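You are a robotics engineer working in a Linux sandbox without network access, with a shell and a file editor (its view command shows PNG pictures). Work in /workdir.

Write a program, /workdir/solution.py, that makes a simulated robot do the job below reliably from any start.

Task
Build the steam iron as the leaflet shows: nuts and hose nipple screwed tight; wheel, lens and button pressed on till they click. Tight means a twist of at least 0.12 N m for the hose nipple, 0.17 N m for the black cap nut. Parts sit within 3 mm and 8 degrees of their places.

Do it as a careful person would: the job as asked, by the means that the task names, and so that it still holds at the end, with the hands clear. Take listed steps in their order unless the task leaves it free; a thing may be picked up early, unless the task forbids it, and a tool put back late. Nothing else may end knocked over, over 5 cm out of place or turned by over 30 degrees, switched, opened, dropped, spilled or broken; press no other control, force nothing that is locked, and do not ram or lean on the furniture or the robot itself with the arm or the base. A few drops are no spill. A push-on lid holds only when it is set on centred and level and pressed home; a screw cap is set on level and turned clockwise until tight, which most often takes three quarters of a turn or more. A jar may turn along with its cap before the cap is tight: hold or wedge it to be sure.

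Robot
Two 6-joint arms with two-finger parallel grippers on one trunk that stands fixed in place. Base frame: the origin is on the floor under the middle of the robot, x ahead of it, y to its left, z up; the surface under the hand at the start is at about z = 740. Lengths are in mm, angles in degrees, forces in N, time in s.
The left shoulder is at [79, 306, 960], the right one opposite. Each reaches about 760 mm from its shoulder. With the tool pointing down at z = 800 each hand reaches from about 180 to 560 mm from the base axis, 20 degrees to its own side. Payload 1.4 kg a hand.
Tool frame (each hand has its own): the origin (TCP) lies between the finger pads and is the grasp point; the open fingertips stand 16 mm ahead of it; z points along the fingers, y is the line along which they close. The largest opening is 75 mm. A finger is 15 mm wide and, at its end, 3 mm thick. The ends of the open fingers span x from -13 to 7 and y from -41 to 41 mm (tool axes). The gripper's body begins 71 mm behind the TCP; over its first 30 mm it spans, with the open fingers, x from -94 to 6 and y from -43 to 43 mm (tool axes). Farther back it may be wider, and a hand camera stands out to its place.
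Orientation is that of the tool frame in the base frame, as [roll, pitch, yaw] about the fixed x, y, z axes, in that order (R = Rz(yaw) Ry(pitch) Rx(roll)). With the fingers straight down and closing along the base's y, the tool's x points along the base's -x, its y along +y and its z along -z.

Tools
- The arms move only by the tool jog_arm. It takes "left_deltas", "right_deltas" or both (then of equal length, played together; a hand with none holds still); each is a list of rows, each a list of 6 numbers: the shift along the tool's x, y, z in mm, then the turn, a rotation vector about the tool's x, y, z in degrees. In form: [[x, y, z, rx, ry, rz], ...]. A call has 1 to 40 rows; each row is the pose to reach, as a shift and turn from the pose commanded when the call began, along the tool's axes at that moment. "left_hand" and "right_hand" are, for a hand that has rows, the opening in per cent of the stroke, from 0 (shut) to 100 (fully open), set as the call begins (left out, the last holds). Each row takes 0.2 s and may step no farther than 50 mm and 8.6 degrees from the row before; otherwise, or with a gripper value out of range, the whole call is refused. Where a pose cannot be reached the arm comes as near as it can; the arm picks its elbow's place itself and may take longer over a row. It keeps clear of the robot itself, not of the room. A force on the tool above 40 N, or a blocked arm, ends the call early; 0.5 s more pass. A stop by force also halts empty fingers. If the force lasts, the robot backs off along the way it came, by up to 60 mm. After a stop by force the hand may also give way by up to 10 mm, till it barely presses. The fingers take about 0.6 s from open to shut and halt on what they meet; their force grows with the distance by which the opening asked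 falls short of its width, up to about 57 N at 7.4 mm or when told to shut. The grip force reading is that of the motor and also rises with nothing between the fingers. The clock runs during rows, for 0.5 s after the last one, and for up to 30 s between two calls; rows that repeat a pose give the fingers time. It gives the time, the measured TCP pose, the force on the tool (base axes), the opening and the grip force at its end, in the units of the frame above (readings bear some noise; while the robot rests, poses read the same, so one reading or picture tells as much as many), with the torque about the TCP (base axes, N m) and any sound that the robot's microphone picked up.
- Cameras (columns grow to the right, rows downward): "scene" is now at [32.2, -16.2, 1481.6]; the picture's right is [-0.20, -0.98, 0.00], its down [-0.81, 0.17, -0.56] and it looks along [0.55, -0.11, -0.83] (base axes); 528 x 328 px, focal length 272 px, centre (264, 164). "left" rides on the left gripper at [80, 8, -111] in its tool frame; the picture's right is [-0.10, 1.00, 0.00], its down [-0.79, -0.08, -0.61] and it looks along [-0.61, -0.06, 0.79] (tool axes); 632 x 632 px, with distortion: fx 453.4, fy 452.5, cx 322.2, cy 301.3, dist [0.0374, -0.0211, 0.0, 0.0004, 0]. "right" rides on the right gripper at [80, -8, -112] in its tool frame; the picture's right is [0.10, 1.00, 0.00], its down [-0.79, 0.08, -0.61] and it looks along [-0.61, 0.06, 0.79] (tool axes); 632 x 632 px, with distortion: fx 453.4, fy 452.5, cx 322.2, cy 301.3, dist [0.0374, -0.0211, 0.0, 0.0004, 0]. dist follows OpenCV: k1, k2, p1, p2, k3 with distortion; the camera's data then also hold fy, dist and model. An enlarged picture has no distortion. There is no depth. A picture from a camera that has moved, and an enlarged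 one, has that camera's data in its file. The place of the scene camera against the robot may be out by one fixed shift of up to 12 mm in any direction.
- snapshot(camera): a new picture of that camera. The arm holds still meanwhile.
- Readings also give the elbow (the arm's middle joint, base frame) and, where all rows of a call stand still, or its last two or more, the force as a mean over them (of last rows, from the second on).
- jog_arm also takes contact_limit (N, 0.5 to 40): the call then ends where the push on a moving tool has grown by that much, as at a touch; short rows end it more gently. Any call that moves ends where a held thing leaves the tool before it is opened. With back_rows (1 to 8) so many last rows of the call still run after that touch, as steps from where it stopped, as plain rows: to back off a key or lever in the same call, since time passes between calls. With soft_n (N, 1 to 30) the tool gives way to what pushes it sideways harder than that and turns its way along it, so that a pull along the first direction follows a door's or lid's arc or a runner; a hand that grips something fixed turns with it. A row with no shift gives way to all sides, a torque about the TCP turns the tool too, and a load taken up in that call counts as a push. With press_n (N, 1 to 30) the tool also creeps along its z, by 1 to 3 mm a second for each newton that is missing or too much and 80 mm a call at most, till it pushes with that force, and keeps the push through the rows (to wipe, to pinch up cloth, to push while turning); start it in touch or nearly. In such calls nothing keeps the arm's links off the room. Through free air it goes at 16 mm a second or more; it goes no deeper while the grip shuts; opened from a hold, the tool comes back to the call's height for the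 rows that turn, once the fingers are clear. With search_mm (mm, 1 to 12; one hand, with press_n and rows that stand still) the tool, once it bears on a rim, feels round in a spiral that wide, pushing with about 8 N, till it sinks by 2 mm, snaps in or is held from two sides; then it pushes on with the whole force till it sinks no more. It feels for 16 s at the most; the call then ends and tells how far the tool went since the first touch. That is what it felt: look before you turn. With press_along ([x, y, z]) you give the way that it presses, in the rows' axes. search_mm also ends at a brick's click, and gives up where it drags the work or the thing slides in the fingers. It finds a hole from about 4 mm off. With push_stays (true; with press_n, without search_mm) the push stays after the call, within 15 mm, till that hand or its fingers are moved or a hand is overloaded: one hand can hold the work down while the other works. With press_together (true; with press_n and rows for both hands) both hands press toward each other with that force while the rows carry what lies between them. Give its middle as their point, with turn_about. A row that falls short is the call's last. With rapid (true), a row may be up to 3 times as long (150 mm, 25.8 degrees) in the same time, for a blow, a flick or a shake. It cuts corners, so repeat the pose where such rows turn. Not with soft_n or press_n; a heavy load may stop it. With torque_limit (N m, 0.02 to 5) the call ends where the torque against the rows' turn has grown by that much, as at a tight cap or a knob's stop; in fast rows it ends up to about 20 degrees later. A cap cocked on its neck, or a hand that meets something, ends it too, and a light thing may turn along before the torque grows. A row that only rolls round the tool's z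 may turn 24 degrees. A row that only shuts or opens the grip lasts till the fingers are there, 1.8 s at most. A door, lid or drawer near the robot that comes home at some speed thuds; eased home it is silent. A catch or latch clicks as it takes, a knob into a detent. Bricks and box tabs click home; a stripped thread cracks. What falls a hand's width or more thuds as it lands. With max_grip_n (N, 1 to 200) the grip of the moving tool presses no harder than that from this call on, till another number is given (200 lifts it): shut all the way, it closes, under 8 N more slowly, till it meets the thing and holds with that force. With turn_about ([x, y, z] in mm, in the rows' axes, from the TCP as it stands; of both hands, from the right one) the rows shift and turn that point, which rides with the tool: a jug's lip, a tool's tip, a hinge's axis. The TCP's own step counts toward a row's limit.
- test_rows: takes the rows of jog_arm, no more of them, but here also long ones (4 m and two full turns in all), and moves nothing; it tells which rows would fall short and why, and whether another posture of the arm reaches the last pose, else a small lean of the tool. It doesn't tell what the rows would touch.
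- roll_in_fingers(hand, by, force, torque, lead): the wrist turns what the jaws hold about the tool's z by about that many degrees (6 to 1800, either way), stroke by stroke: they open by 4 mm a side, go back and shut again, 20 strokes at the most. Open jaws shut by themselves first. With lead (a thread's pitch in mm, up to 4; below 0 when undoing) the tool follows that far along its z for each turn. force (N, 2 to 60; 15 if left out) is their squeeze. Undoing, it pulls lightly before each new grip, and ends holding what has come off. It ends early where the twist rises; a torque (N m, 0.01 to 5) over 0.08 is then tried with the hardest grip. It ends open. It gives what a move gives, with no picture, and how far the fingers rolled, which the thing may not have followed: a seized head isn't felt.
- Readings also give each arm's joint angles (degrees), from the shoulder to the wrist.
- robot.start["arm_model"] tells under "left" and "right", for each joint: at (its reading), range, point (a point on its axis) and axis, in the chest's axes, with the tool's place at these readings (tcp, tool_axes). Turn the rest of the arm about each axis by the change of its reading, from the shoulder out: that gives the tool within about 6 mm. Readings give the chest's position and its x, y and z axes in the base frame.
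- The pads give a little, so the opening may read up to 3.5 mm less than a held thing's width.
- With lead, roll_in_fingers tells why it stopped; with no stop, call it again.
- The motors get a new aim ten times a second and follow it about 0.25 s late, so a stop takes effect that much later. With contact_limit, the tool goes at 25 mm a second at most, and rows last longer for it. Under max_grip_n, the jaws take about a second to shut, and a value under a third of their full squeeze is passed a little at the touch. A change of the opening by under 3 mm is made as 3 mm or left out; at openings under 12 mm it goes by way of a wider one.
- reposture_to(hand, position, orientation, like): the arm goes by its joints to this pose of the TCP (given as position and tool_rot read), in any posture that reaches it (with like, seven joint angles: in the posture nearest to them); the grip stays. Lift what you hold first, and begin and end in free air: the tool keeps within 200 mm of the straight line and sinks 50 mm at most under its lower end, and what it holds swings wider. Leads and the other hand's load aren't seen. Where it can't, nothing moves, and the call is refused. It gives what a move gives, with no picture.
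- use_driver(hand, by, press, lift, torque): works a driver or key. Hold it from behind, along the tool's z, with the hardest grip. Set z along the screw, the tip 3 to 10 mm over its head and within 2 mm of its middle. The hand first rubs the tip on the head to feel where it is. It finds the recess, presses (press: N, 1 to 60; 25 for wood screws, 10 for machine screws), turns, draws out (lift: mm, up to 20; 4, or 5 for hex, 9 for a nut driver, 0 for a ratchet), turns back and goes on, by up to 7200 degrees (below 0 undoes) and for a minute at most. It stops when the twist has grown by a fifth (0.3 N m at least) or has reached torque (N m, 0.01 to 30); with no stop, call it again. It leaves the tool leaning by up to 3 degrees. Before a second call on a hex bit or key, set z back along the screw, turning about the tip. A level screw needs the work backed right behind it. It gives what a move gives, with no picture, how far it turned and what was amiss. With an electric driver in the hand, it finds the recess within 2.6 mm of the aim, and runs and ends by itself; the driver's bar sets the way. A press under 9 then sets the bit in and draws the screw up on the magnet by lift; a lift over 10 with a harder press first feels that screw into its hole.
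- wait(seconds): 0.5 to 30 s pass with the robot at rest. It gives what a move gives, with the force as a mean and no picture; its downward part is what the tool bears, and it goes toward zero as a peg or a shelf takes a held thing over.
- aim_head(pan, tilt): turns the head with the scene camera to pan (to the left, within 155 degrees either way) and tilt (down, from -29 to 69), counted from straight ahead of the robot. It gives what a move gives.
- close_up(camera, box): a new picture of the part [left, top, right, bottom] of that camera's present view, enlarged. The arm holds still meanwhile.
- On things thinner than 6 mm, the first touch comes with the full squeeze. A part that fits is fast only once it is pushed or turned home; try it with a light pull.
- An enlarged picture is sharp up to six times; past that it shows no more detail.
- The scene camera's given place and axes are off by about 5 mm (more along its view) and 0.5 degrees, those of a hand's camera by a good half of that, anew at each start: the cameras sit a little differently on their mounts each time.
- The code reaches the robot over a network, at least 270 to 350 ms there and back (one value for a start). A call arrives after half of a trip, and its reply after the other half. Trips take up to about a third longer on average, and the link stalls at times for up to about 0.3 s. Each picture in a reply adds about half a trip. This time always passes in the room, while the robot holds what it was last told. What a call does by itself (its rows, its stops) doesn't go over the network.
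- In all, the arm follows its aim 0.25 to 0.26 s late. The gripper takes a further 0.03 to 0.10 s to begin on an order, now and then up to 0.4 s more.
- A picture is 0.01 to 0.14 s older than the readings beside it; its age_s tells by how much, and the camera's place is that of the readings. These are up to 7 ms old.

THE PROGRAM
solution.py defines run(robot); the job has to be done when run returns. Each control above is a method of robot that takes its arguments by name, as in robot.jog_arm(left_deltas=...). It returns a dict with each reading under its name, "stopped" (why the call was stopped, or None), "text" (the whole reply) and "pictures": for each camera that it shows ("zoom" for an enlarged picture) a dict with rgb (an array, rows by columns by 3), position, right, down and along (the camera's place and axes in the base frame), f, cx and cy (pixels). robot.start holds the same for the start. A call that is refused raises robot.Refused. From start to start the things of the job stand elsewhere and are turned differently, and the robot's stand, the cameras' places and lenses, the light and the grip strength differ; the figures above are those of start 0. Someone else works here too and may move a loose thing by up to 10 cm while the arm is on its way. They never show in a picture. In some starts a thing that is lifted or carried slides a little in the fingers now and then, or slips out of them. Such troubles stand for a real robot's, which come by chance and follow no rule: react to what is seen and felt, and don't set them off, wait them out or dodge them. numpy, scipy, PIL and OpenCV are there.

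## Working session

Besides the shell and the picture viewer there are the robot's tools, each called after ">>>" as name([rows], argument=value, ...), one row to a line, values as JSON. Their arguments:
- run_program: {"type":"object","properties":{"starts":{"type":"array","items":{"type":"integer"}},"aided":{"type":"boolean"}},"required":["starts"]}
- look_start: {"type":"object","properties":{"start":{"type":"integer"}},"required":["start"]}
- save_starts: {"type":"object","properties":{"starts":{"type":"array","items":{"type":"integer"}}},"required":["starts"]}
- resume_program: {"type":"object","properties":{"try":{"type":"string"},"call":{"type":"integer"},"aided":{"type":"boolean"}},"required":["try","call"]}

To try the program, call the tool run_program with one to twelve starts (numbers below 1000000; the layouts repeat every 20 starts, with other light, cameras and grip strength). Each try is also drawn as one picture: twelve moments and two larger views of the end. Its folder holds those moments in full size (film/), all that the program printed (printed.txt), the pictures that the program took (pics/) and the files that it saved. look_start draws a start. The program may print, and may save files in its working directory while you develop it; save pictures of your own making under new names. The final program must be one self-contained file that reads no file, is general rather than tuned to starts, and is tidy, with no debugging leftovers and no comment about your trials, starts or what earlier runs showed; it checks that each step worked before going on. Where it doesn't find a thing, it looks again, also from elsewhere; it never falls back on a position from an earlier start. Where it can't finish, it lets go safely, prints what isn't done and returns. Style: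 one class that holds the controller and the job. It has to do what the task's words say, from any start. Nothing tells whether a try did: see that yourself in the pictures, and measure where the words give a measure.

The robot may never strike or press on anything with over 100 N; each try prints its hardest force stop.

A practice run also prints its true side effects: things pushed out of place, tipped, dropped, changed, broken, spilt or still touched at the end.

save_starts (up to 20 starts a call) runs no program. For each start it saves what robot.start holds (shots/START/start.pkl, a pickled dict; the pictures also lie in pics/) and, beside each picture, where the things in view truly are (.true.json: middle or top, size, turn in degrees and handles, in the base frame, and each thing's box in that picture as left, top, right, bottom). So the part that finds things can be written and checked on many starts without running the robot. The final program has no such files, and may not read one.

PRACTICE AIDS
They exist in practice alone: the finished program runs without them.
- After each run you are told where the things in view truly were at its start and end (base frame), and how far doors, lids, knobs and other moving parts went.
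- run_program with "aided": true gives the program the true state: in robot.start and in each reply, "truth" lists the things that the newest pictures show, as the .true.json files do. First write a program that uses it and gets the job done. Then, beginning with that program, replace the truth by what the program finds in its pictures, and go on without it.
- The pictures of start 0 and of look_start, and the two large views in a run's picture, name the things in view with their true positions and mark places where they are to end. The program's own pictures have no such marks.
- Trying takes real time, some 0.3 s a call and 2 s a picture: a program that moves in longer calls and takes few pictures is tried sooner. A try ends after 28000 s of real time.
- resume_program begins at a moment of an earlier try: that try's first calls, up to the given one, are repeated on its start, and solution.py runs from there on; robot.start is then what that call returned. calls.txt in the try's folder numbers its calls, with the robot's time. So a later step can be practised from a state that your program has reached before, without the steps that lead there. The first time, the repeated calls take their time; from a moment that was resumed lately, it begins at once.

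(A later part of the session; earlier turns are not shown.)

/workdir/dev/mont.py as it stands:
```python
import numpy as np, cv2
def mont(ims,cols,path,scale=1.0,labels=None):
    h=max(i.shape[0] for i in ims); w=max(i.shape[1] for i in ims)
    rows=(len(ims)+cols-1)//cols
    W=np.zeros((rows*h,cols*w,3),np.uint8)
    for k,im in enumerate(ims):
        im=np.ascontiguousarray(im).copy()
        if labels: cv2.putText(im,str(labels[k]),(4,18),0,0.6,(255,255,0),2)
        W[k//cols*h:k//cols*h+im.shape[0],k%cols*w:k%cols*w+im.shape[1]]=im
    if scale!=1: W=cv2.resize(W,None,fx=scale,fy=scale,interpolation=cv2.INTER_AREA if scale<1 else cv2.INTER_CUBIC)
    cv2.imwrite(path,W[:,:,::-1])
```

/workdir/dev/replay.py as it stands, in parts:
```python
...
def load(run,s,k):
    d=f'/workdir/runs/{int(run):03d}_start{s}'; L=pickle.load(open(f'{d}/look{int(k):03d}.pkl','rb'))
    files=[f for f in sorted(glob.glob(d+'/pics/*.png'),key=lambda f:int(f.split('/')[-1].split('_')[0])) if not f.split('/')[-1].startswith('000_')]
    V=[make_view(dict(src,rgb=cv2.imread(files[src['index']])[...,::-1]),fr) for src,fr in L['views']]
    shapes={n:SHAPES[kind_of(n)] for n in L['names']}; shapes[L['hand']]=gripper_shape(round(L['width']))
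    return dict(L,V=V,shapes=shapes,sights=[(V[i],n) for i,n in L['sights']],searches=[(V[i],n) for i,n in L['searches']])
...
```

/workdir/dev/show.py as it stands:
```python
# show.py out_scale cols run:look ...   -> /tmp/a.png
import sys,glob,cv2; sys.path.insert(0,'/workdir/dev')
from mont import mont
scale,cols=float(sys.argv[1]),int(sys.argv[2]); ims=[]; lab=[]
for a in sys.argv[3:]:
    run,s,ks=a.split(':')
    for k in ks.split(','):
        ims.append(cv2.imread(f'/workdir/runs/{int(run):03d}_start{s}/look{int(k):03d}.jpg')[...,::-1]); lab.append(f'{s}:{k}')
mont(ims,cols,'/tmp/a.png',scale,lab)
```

View /workdir/runs/011_start1/film.png

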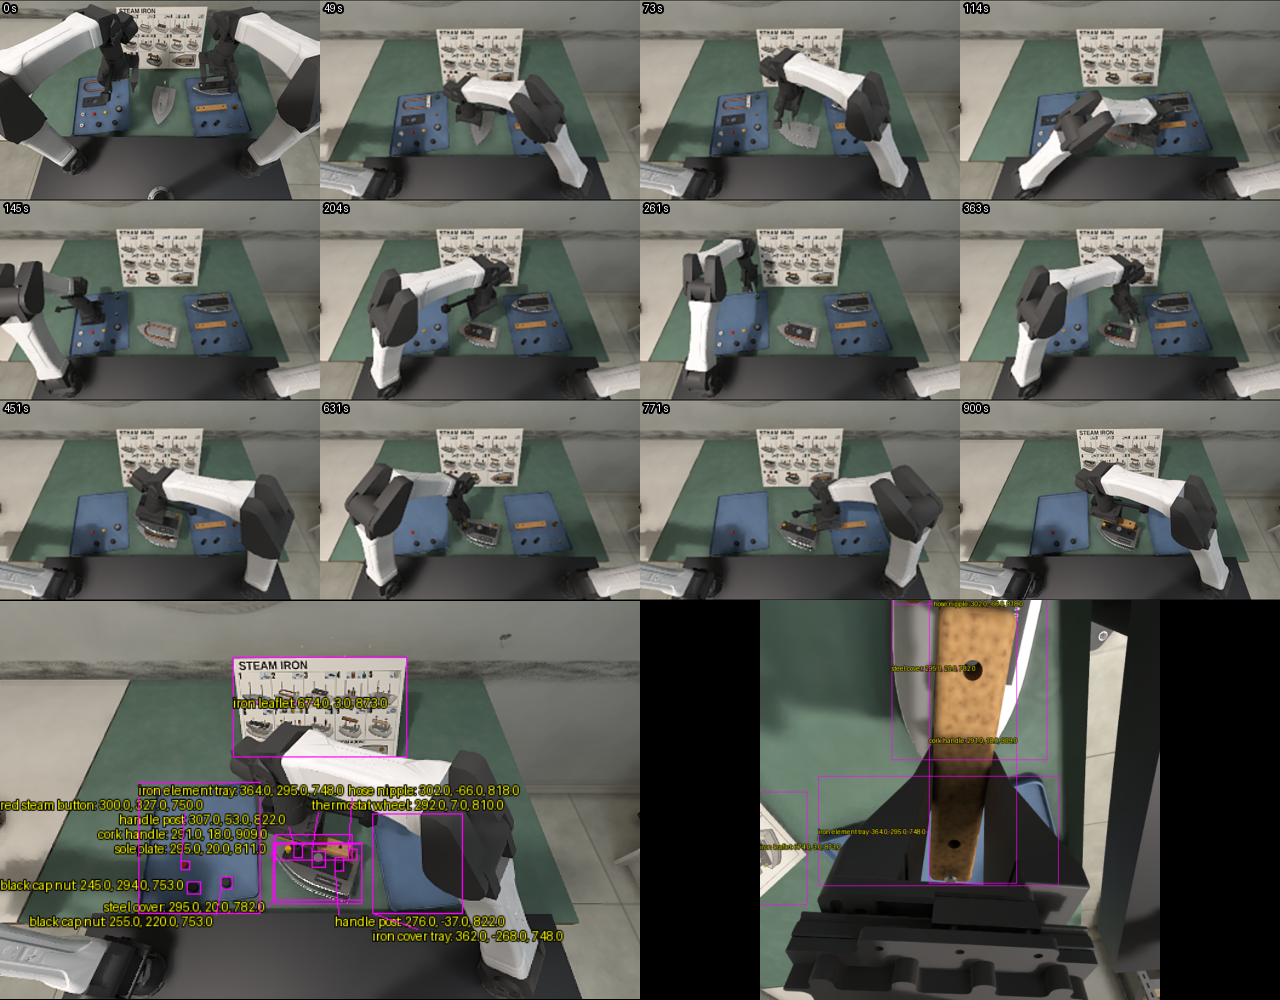

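```bash
cd /workdir && f(){ grep -v -e drive -e 'load moved' -e '  look' -e '^ *File' -e '^    [a-z^]' -e resync -e ' way ' runs/011_start$1/log.txt | cut -c1-230; }; echo 8; f 8 | sed -n '/fuse/,$p' | grep -v -e hover -e spacer -e post | head -40; echo 9; f 9 | grep -v -e hover | sed -n '/thermostat/,$p' | head -34; echo 14; f 14 | grep -v hover | sed -n '/fuse/,$p' | head -22; echo 17; tail -22 runs/011_start17/log.txt | cut -c1-200 | head -14
```

```text
8
 296.9 c135 entered fuse [-0.62 -0.5   9.28  0.03  0.16  0.53] [0.6, -1.7, 8.4]
 302.8 c136    text jog_arm the left tool went since the first touch: [-0.3, -0.2, -6.5] | stopped in row 4 (left hand): it sank and bears again, or is held from two sides; the commanded pose is now the measured one
 302.8 c136 search [-0.62 -0.32  1.58  0.21 -0.49  0.  ]
 305.4 c138 seated fuse [-0.39 -0.16  1.05 -0.02  0.11  0.17] [-8.2, 6.9, 2.8]
 309.7 c143 check fuse 0.77 [ 0.23 -0.1   1.84 -0.02 -0.11 -0.  ]
 356.0 c162 entered thermostat [-0.98 -0.24  2.6  -0.34  0.03 -0.1 ] [1.0, 0.5, 5.8]
 357.6 c163 seated thermostat [-0.6  -0.61  1.07 -0.22  0.14 -0.09] [-6.0, 5.6, 1.1]
 361.6 c168 check thermostat 0.73 [-0.2  -1.14  1.39  0.01 -0.13 -0.  ]
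 521.1 c242 entered cover [-0.82  0.43 -1.72 -0.05 -0.02 -0.09] [0.2, -0.1, 1.4]
 524.4 c243 seated cover [-1.28 -0.06 -2.1   0.04 -0.11 -0.09] [-1.2, 1.3, 0.6]
 528.5 c248 check cover 0.77 [ 0.39  0.23  1.01  0.68 -0.3  -0.32]
 579.0 c268 entered wheel [ 1.05 -1.15 12.09 -0.35 -0.16  0.2 ] [1.0, -0.4, 9.8]
 596.1 c269    text jog_arm the left tool went since the first touch: [-0.1, -0.3, 0.1]
 596.1 c269 search [ 0.66 -0.94  9.53 -1.84 -1.42 -0.81]
 597.2 c270 seated wheel [ 1.12 -1.46 11.52 -2.06 -1.62 -0.81] [-1.0, 1.7, 1.3]
 601.4 c275 check wheel 0.34 [0. 0. 0. 0. 0. 0.]
 637.2 c289 entered lens [-0.63 -0.24  2.73 -0.22 -0.11 -0.13] [-3.0, 0.6, 2.9]
 643.3 c290    text jog_arm the left tool went since the first touch: [0.3, 0.5, -1.3] | heard: snap | stopped in row 4 (left hand): it sank and bears again, or is held from two sides; the commanded pose is now the measured one
 643.3 c290 search [-1.09 -2.13 -0.92 -2.02  0.26 -0.27]
 644.5 c291 seated lens [-0.92 -2.24 -0.35 -2.07  0.2  -0.27] [2.9, -1.1, 0.5]
 648.4 c296 check lens 0.54 [ 0.45  0.88  0.38 -0.08 -0.04 -0.  ]
 761.7 c351 entered nipple [ 1.88  1.1  10.47  0.43 -0.3   0.57] [-7.8, -5.9, 7.9]
 778.9 c352    text jog_arm the right tool went since the first touch: [0.2, 0.0, 0.3]
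 778.9 c352 search [ 0.06  1.35  9.09  4.37 -2.95 -1.08]
 802.0 c353    text roll_in_fingers fingers rolled: 1.0 | strokes: 1 | stopped: the grip shut on nothing
 802.0 c353 roll [  2.51  -6.28   5.67   1.11  -0.95 -20.59]
 803.1 c354 seated nipple [  2.64  -6.18   5.87   1.11  -0.95 -20.59] [0.6, 0.6, -0.5]
 806.9 c359 check nipple 0.29 [0. 0. 0. 0. 0. 0.]
 935.0 c421 Traceback (most recent call last):
    ~~~~~~~~~^^
    ~~~~~~~~~~^^^^^^^^^^^^^^^^^^^^^^^^^^^^^^^^^^^^^^^^
RuntimeError: the iron or the handle is not where it was

9
 450.1 c228 entered thermostat [-1.3  -0.87  3.46  0.01  0.54 -0.09] [0.6, -3.0, 7.1]
 451.5 c229 seated thermostat [-1.09 -1.09  1.51 -0.09  0.45 -0.1 ] [3.9, -3.4, 2.5]
 455.5 c234 check thermostat 0.73 [ 0.01 -0.66  0.97  0.02 -0.12 -0.  ]
 486.3 c247 entered spacer [-0.08  0.59 -1.51  0.39 -0.12 -0.22] [-0.9, 0.9, 2.7]
 489.9 c248 seated spacer [-0.02 -0.24  0.43  0.06 -0.18 -0.16] [0.5, 1.3, 4.3]
 493.8 c253 check spacer 0.88 [ 0.8  -0.25  0.65  0.06  0.12  0.  ]
 524.8 c266 entered spacer [-0.09 -0.76  0.22 -0.34  0.03  0.01] [-0.5, -1.9, 3.0]
 528.4 c267 seated spacer [-0.   -1.23  1.79 -0.56 -0.04  0.13] [0.0, -0.8, 3.6]
 532.3 c272 check spacer 0.70 [ 0.53  0.04  1.13 -0.01 -0.15 -0.  ]
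 640.3 c328 entered cover [ 1.13  1.1   7.12  0.49 -0.54 -0.33] [-8.5, -8.3, -2.0]
 658.3 c329    text jog_arm the right tool went since the first touch: [0.0, 0.0, -0.2]
 658.3 c329 search [ 1.03  0.45 90.24  1.36 -1.54 -0.75]
 662.9 c331 seated cover [-0.59  0.11 75.22  2.7  -2.39 -0.23] [-6.9, -7.1, 35.3]
 663.9 c332    text jog_arm stops so far: 1, the hardest at 92 N | stopped in row 1 (right hand): the force on the tool passed its limit at 92 N (the readings are from after the stop); the commanded pose is now the measured one
 665.0 c333    text reposture_to stops so far: 1, the hardest at 92 N
 666.9 c334    text jog_arm stops so far: 1, the hardest at 92 N
 666.9 c337 check cover 0.23 [0. 0. 0. 0. 0. 0.]
 675.0 c338    text jog_arm stops so far: 1, the hardest at 92 N
 680.7 c339    text jog_arm stops so far: 1, the hardest at 92 N
 683.8 c341    text jog_arm stops so far: 1, the hardest at 92 N
 685.8 c342    text jog_arm stops so far: 1, the hardest at 92 N
 687.9 c343    text jog_arm stops so far: 1, the hardest at 92 N
 689.5 c344    text jog_arm stops so far: 1, the hardest at 92 N
 691.5 c345    text jog_arm stops so far: 1, the hardest at 92 N
 692.7 c346    text jog_arm stops so far: 1, the hardest at 92 N
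 701.1 c347    text jog_arm stops so far: 1, the hardest at 92 N
 704.3 c349    text jog_arm stops so far: 1, the hardest at 92 N
 705.9 c350    text jog_arm stops so far: 1, the hardest at 92 N
 707.9 c351    text jog_arm stops so far: 1, the hardest at 92 N
 710.0 c352    text jog_arm stops so far: 1, the hardest at 92 N
 712.0 c353    text jog_arm stops so far: 1, the hardest at 92 N
 714.0 c354    text jog_arm stops so far: 1, the hardest at 92 N
 716.0 c355    text jog_arm stops so far: 1, the hardest at 92 N
 718.9 c356    text jog_arm stops so far: 1, the hardest at 92 N
14
 273.1 c136 entered fuse [ 0.53 -0.22  2.76  0.31  0.21 -0.77] [3.1, -2.7, 7.1]
 274.7 c137 seated fuse [ 0.76 -0.73  2.65  0.   -0.06 -0.28] [7.6, -7.8, -1.6]
 278.6 c142 check fuse 0.74 [-0.3   0.46  4.19 -0.2  -0.29 -0.  ]
 325.6 c164 entered thermostat [-0.15 -0.3   2.8   0.04  0.03 -0.13] [2.2, -3.6, 7.2]
 326.8 c165 seated thermostat [ 0.04 -0.35  1.24  0.02 -0.04 -0.12] [3.3, -2.4, 1.5]
 330.5 c170 check thermostat 0.70 [ 0.31  0.41  1.78 -0.02 -0.05 -0.  ]
 379.0 c192 entered spacer [-0.21 -0.71 -1.28 -0.01 -0.16 -0.28] [5.0, -10.8, 0.8]
 382.7 c193 seated spacer [-0.86 -1.86  1.44 -0.01 -0.06  0.07] [0.3, -1.5, 5.4]
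 386.6 c198 check spacer 0.59 [-0.45  0.53  1.63  0.06  0.22  0.  ]
 421.3 c212 entered spacer [ 0.25  0.64 -1.86  0.27 -0.02  0.35] [0.3, 0.2, 3.3]
 425.0 c213 seated spacer [-0.32 -0.16  0.12  0.06  0.21 -0.11] [0.7, 0.1, 4.5]
 428.9 c218 check spacer 0.88 [-0.35  0.72  0.83 -0.07 -0.09 -0.  ]
 543.9 c278 entered cover [-11.73   5.17   4.92   1.06   2.08   0.72] [-13.8, -2.0, -2.3]
 547.1 c279 seated cover [-13.37   4.21  66.62   5.19   3.11  -0.35] [-5.6, -2.8, 34.0]
 550.8 c284 check cover 0.23 [0. 0. 0. 0. 0. 0.]
 580.0 c292 Traceback (most recent call last):
    ~~~~~~~~~^^
    ~~~~~~~~~~^^^^^^^^^^^^^^^^^^^^^^^^^^^^^^^^^^^^^^^^
RuntimeError: the iron or the wheel is not where it was

17
 104.9 c54   look 7 0.3s left hand moved [ 0.26  0.65  0.05 -0.06  0.    0.04] sole0:0.77/467 cove0:0.72/182 hand0:0.82/85 post0:0.79/31
 104.9 c54 way element 0 1.40 left 14 0 0
 111.5 c55    drive left 22 left deg [-0.16, 0.48, 0.57, -0.19, -0.74, 0.09] mm [-3.67 -0.9  -5.34] F [0.1, -0.6, 2.4] w 75.00
 111.5 c56   look 8 0.3s left hand moved [-3.   -3.96 -0.52  0.14  0.54  0.06] sole0:0.68/55 plat0:0.64/127 elem0:0.72/306 ther0:0.63/113 whee0:0.66/84 fuse0:0.68/50
 114.9 c57    drive left 7 left deg [-0.24, 0.59, -0.16, 0.12, -0.86, -0.09] mm [-1.5  -1.29 -3.12] F [-0.3, -0.6, 2.8] w 75.00
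 117.2 c58    drive left 5 left deg [0.0, -0.2, -0.11, 0.0, -0.98, 0.0] mm [1.46 2.54 3.13] F [-4.6, 0.1, 1.5] w 75.00
 119.3 c59    drive left 5 left deg [0.0, 2.12, 0.17, -0.07, -0.62, 0.1] mm [ -7.33   1.06 -17.44] F [2.7, 0.3, -2.3] w 75.00
 121.3 c60    drive left 5 left deg [0.0, 1.89, -0.03, 0.06, -0.37, 0.22] mm [ -6.12   0.52 -14.31] F [-6.5, 0.3, 7.4] w 74.90
 123.4 c61    drive left 5 left deg [0.0, 1.88, -0.14, 0.17, -0.37, 0.0] mm [ -6.23   0.03 -14.25] F [-5.1, -0.4, 7.1] w 75.00
 125.5 c62    drive left 5 left deg [0.0, 1.66, 0.22, -0.1, 0.21, 0.0] mm [ -6.01   0.33 -14.15] F [-9.2, -1.1, 7.0] w 74.90
 127.5 c63    drive left 5 left deg [0.0, 1.45, 0.63, -0.46, -0.08, -0.31] mm [ -6.42   1.32 -13.78] F [-9.7, -0.3, 7.5] w 74.90
 127.5 c63 Traceback (most recent call last):
  File "solution.py", line 1570, in run
    job.build()
```

```bash
cd /workdir; awk '/way cover/,/seated cover/' runs/011_start14/log.txt | grep -v drive | cut -c1-210; awk '/way cover/,/seated cover/' runs/011_start9/log.txt | grep -v drive | cut -c1-210
```

```text
 428.9 c218 way cover 0 2.17 right 18 0 0
 442.8 c221   look 36 0.2s right hand moved [ -7.96 -16.91  -0.25   0.02   0.78  -3.01] cove0:0.83/373 hand0:0.83/85 nipp0:0.64/96
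 445.4 c223   look 37 0.2s right hand moved [-0.41  0.06 -0.36 -0.12 -0.07  0.  ] cove0:0.82/403 hand0:0.82/80 nipp0:0.62/93
 457.6 c227   look 38 0.5s right hand moved [-8.42 -2.97 -2.86 -0.23  0.26  0.03] sole0:0.77/143 cove0:0.78/451 plat0:0.75/50 elem0:0.79/22 ther0:0.72/27 whee0:0.70/53 nut 0:0.70/36 nut 0:0.63/32 spac0:0.74/19 
 457.6 c227      load moved [ 0.4  -0.49 -2.95 -0.93 -0.4   0.12]
 481.9 c241   look 39 0.9s right hand moved [-3.84  2.53 -0.84 -0.11 -0.26 -0.33] cove0:0.77/450 nut 0:0.74/38 nut 0:0.65/33 cove1:0.77/599 nut 1:0.71/12 sole2:0.16/49 cove2:0.77/486 elem2:0.39/28
 481.9 c241      load moved [ 0.12  0.13 -0.39 -0.26  0.06 -0.09]
 481.9 c241 hover cover 13.37
 495.7 c250   look 40 0.9s right hand moved [-1.63  1.53 -0.01  0.32  0.03  0.26] sole0:0.00/13 cove0:0.78/451 nut 0:0.71/37 nut 0:0.75/32 cove1:0.76/602 nut 1:0.77/33 nut 1:0.72/21 sole2:0.13/47 cove2:0.76/488
 495.7 c250      load moved [ 0.02  0.1  -0.09  0.01  0.01 -0.01]
 495.7 c250 hover cover 14.98
 509.7 c259   look 41 0.9s right hand moved [-1.37  0.54 -1.   -0.02 -0.09  0.09] sole0:0.07/12 cove0:0.77/451 nut 0:0.69/37 nut 0:0.75/32 cove1:0.77/602 nut 1:0.72/14 sole2:0.16/54 cove2:0.75/484 plat2:0.14/10
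 509.7 c259      load moved [-0.03 -0.02 -0.02 -0.03  0.04  0.03]
 509.7 c259 hover cover 13.57
 524.3 c268   look 42 0.8s right hand moved [-1.3  -0.01 -0.29  0.24  0.   -0.02] sole0:0.02/12 cove0:0.79/451 nut 0:0.71/37 nut 0:0.72/32 cove1:0.77/601 nut 1:0.72/13 sole2:0.20/50 cove2:0.76/484 plat2:0.61/12
 524.3 c268      load moved [-0.02  0.05  0.02  0.07  0.04  0.03]
 524.3 c268 hover cover 13.58
 538.6 c277   look 43 0.8s right hand moved [-0.97  0.22 -0.28  0.16  0.17  0.06] sole0:0.07/13 cove0:0.78/451 nut 0:0.71/37 nut 0:0.72/32 cove1:0.77/601 nut 1:0.80/18 nut 1:0.77/10 sole2:0.17/51 cove2:0.76/483
 538.6 c277      load moved [ 0.    0.04 -0.    0.05  0.    0.01]
 538.6 c277 hover cover 13.95
 543.9 c278 entered cover [-11.73   5.17   4.92   1.06   2.08   0.72] [-13.8, -2.0, -2.3]
 547.1 c279 seated cover [-13.37   4.21  66.62   5.19   3.11  -0.35] [-5.6, -2.8, 34.0]
 532.3 c272 way cover 0 2.17 right 19 0 0
 549.9 c275   look 41 0.6s right hand moved [-3.58 -4.59 -0.45 -3.45  0.21  0.13] sole0:0.72/16 cove0:0.58/519 hand0:0.47/131 post0:0.73/31
 553.2 c277   look 42 0.6s right hand moved [ 0.27 -4.5   0.67  1.15 -0.3  -0.51] sole0:0.57/41 cove0:0.68/534 hand0:0.42/149 elem0:0.47/14 post0:0.76/28
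 565.3 c282   look 43 0.4s right hand moved [-5.38 -3.64 -3.11  0.21  0.62 -0.05] sole0:0.68/132 cove0:0.74/643 plat0:0.65/34 elem0:0.74/28 nut 0:0.61/35 nut 0:0.67/38 lens0:0.71/25 butt0:0.72/25
 565.3 c282      load moved [ 0.29  0.36 -0.25 -0.2   0.36  0.83]
 585.8 c295   look 44 0.9s right hand moved [-0.59  0.5  -0.09  0.28 -0.15  0.52] cove0:0.75/644 whee0:0.77/65 nut 0:0.68/33 nut 0:0.56/9 lens0:0.70/26 butt0:0.64/26 cove1:0.77/669 sole2:0.73/53 cove2:0.78/331 
 585.8 c295      load moved [-0.64 -0.14  0.06 -0.08  0.72 -0.16]
 585.8 c295 hover cover 15.41
 592.4 c300   look 45 0.7s right hand moved [-1.46 -1.07 -0.28  0.24 -0.23  0.01] cove0:0.74/593 whee0:0.75/65 nut 0:0.63/20 lens0:0.70/26 butt0:0.64/26 cove1:0.77/631 sole2:0.54/83 cove2:0.77/367 plat2:0.37/9 
 592.4 c300      load moved [ 0.34 -0.4  -4.76 -0.3  -0.53 -0.43]
 592.4 c300 hover cover 8.97
 607.0 c309   look 46 0.8s right hand moved [-0.42 -0.56 -0.38  0.08 -0.07 -0.07] cove0:0.74/596 whee0:0.77/65 nut 0:0.62/26 lens0:0.67/26 butt0:0.68/26 cove1:0.78/664 sole2:0.65/79 cove2:0.79/390 plat2:0.42/24
 607.0 c309      load moved [-0.23 -0.28 -0.28 -0.55  0.44 -0.04]
 607.0 c309 hover cover 4.07
 620.8 c318   look 47 0.7s right hand moved [-0.57 -0.31 -0.6   0.04  0.02 -0.09] cove0:0.74/596 whee0:0.78/65 nut 0:0.65/26 nut 0:0.65/9 lens0:0.66/26 butt0:0.71/26 cove1:0.79/667 sole2:0.67/81 cove2:0.78/396 
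 620.8 c318      load moved [-0.   -0.01 -0.02 -0.02 -0.   -0.01]
 620.8 c318 hover cover 4.03
 635.0 c327   look 48 0.9s right hand moved [-0.37 -0.34 -0.06  0.09 -0.04  0.  ] cove0:0.75/596 whee0:0.74/64 nut 0:0.66/33 nut 0:0.73/21 lens0:0.63/25 butt0:0.61/25 cove1:0.79/667 sole2:0.66/77 cove2:0.78/432
 635.0 c327      load moved [ 0.02  0.01 -0.01  0.   -0.02 -0.  ]
 635.0 c327 hover cover 2.93
 640.3 c328 entered cover [ 1.13  1.1   7.12  0.49 -0.54 -0.33] [-8.5, -8.3, -2.0]
 658.3 c329    text jog_arm the right tool went since the first touch: [0.0, 0.0, -0.2]
 658.3 c329 search [ 1.03  0.45 90.24  1.36 -1.54 -0.75]
 659.4 c330 resync [ 1.16  0.61 91.89  1.53 -1.7  -0.77]
 662.9 c331 seated cover [-0.59  0.11 75.22  2.7  -2.39 -0.23] [-6.9, -7.1, 35.3]
```

```bash
cd /workdir && python3 dev/show.py 0.8 1 11:14:38,39 11:9:44 && awk '/look 38 /,/look 39 /' runs/011_start14/log.txt | grep drive | cut -c1-150;  awk '/look 43 /,/look 45 /' runs/011_start9/log.txt | grep drive | cut -c1-150
```

```text
 461.5 c228    drive right 9 left deg [1.36, -1.3, -0.15, 0.67, -5.12, 1.59] mm [-19.04  15.78   8.38] F [12.4, 3.7, -0.5] w 37.60
 463.6 c229    drive right 5 left deg [1.19, -0.15, -0.2, 0.65, -5.11, 0.07] mm [-16.86  13.85   1.05] F [10.6, 2.8, -2.7] w 37.60
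 465.6 c230    drive right 5 left deg [1.04, -0.22, -0.07, 0.53, -5.11, -0.66] mm [-15.1   13.42   1.11] F [9.7, 2.4, -2.8] w 37.60
 467.7 c231    drive right 5 left deg [-0.53, -0.24, 0.01, -0.3, -1.81, -0.38] mm [1.29 1.01 1.29] F [7.5, 5.6, -2.3] w 37.60
 469.7 c232    drive right 5 left deg [-0.21, -0.13, -0.14, 0.22, 0.92, 0.04] mm [ 3.7  -4.34  1.35] F [7.1, 8.3, 0.2] w 37.60
 471.8 c233    drive right 5 left deg [0.01, -0.15, 0.0, -0.01, 0.0, 0.34] mm [-0.64  1.34  0.94] F [5.3, 6.5, -1.0] w 37.60
 474.0 c234    drive right 6 left deg [-0.1, -0.56, -0.38, -0.57, 0.77, -0.08] mm [6.44 0.16 5.96] F [2.3, 1.5, 4.6] w 37.60
 475.7 c235    drive right 3 left deg [-0.01, -0.34, 0.04, -0.52, 0.1, 0.0] mm [2.09 0.36 1.92] F [4.8, 5.2, -3.7] w 37.60
 477.8 c236    drive right 5 left deg [-0.02, -0.32, -0.09, -0.08, 0.03, -0.03] mm [ 1.79 -0.72  2.51] F [5.6, 4.6, -2.9] w 37.60
 479.8 c237    drive right 5 left deg [-0.04, -0.21, 0.01, -0.09, -0.03, -0.41] mm [ 1.07 -1.04  0.99] F [6.6, 6.4, -1.1] w 37.60
 481.9 c238    drive right 5 left deg [0.0, -0.03, 0.04, 0.0, 0.05, -0.02] mm [ 0.74 -1.55 -0.33] F [4.0, 4.4, -3.5] w 37.60
 569.1 c283    drive right 9 left deg [-0.92, -0.8, -0.69, -0.2, 4.39, -2.13] mm [17.7  -9.88  7.38] F [2.4, 11.7, 0.8] w 37.70
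 570.8 c284    drive right 3 left deg [-0.85, -1.26, 0.21, -0.85, 4.39, -2.04] mm [16.91 -9.9   6.68] F [1.4, 9.4, -1.8] w 37.70
 572.5 c285    drive right 3 left deg [-0.74, -0.85, -0.0, -0.65, 4.47, -1.05] mm [16.03 -8.96  4.81] F [1.6, 11.7, -1.6] w 37.70
 574.1 c286    drive right 3 left deg [-0.58, -0.78, 0.0, -0.65, 4.49, -0.88] mm [15.03 -8.26  4.21] F [1.6, 10.0, -2.9] w 37.70
 575.7 c287    drive right 3 left deg [-0.52, -0.78, 0.0, -0.65, 4.72, -0.73] mm [15.13 -8.36  4.01] F [-1.0, 8.8, -3.0] w 37.70
 577.9 c288    drive right 5 left deg [1.38, 0.05, -0.08, 0.15, -0.76, 0.9] mm [-11.17   9.14   0.01] F [4.8, 5.2, -3.2] w 37.70
 579.6 c289    drive right 3 left deg [0.09, 0.05, -0.07, 0.25, 0.26, 0.08] mm [ 0.62 -1.95 -0.21] F [2.4, 1.9, -0.8] w 37.70
 581.8 c290    drive right 6 left deg [0.09, -0.4, -0.47, 0.35, -0.52, 0.18] mm [-2.17  3.14  5.18] F [-1.2, -0.1, 0.7] w 37.70
 583.8 c291    drive right 5 left deg [0.0, -0.02, -0.15, 0.09, -0.07, 0.08] mm [-0.84  0.8   0.7 ] F [4.0, 5.7, -4.4] w 37.70
 585.8 c292    drive right 5 left deg [0.03, -0.08, 0.0, 0.05, 0.0, 0.03] mm [-1.52  0.7   0.75] F [0.7, 1.4, -2.2] w 37.70
 590.3 c296    drive right 5 left deg [1.05, -0.08, 0.04, -0.27, 0.0, 0.98] mm [-6.69  6.94  0.5 ] F [-0.2, 0.6, -3.0] w 37.40
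 592.4 c297    drive right 5 left deg [-0.02, -0.0, 0.04, -0.16, 0.0, 0.03] mm [ 1.03 -1.04 -0.07] F [1.1, -0.3, -1.7] w 37.40
```

View /tmp/a.png

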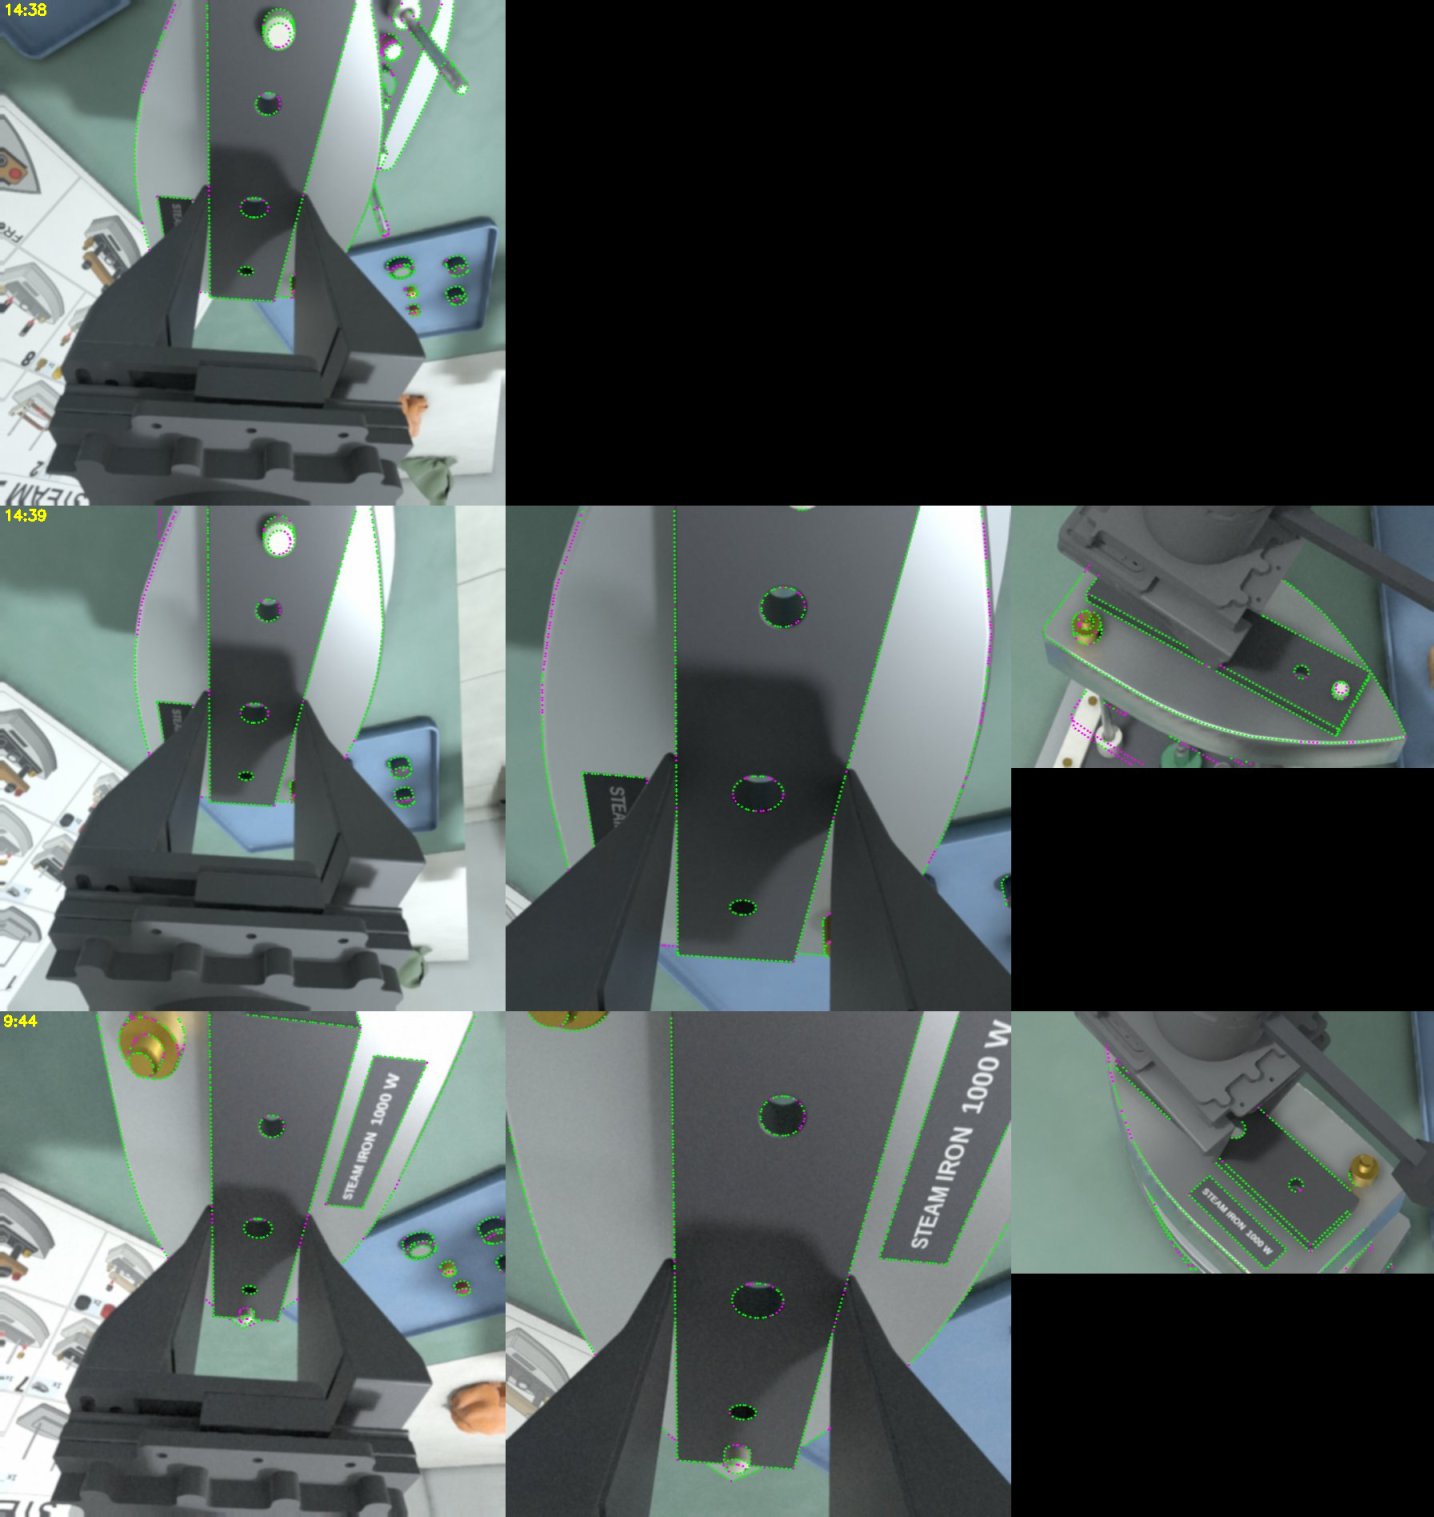

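```bash
cd /workdir && f=$(ls shots/*/pics/*scene*.true.json shots/*/*.true.json 2>/dev/null | head -1); echo $f; python3 -c "
import json,sys
d=json.load(open('$f'))
print(type(d)); 
for x in (d if isinstance(d,list) else d.get('things',d))[:3]: print(x)
"; python3 - <<'E'
import pickle,glob
d=pickle.load(open(sorted(glob.glob('/workdir/shots/*/start.pkl'))[0],'rb')); print([k for k in d])
E
```

```text
shots/0/pics/000_scene.true.json
<class 'dict'>
{'name': 'soleplate', 'centre': [529.0, -124.0, 811.0], 'size': [210.0, 112.0, 142.0], 'yaw': -157.0, 'tilt': 0, 'foot_top_z': [740.0, 881.0], 'box': [249, 127, 300, 194]}
{'name': 'heating element', 'centre': [615.0, 243.0, 755.0], 'size': [149.0, 67.0, 25.0], 'yaw': -90.0, 'tilt': 0, 'foot_top_z': [742.0, 767.0], 'box': [129, 145, 176, 169]}
{'name': 'pressure plate', 'centre': [522.0, 253.0, 748.0], 'size': [115.0, 52.0, 8.0], 'yaw': -90.0, 'tilt': 0, 'foot_top_z': [744.0, 752.0], 'box': [128, 172, 168, 194]}
['stopped', 'text', 'clock', 'left_position', 'left_tool_rot', 'left_ft_force', 'left_ft_torque', 'left_gripper_width', 'left_gripper_force', 'left_joint angles', 'left_elbow', 'right_position', 'right_tool_rot', 'right_ft_force', 'right_ft_torque', 'right_gripper_width', 'right_gripper_force', 'right_joint angles', 'right_elbow', 'chest position', 'chest axes', 'head pan, tilt', 'pictures', 'arm_model']
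```

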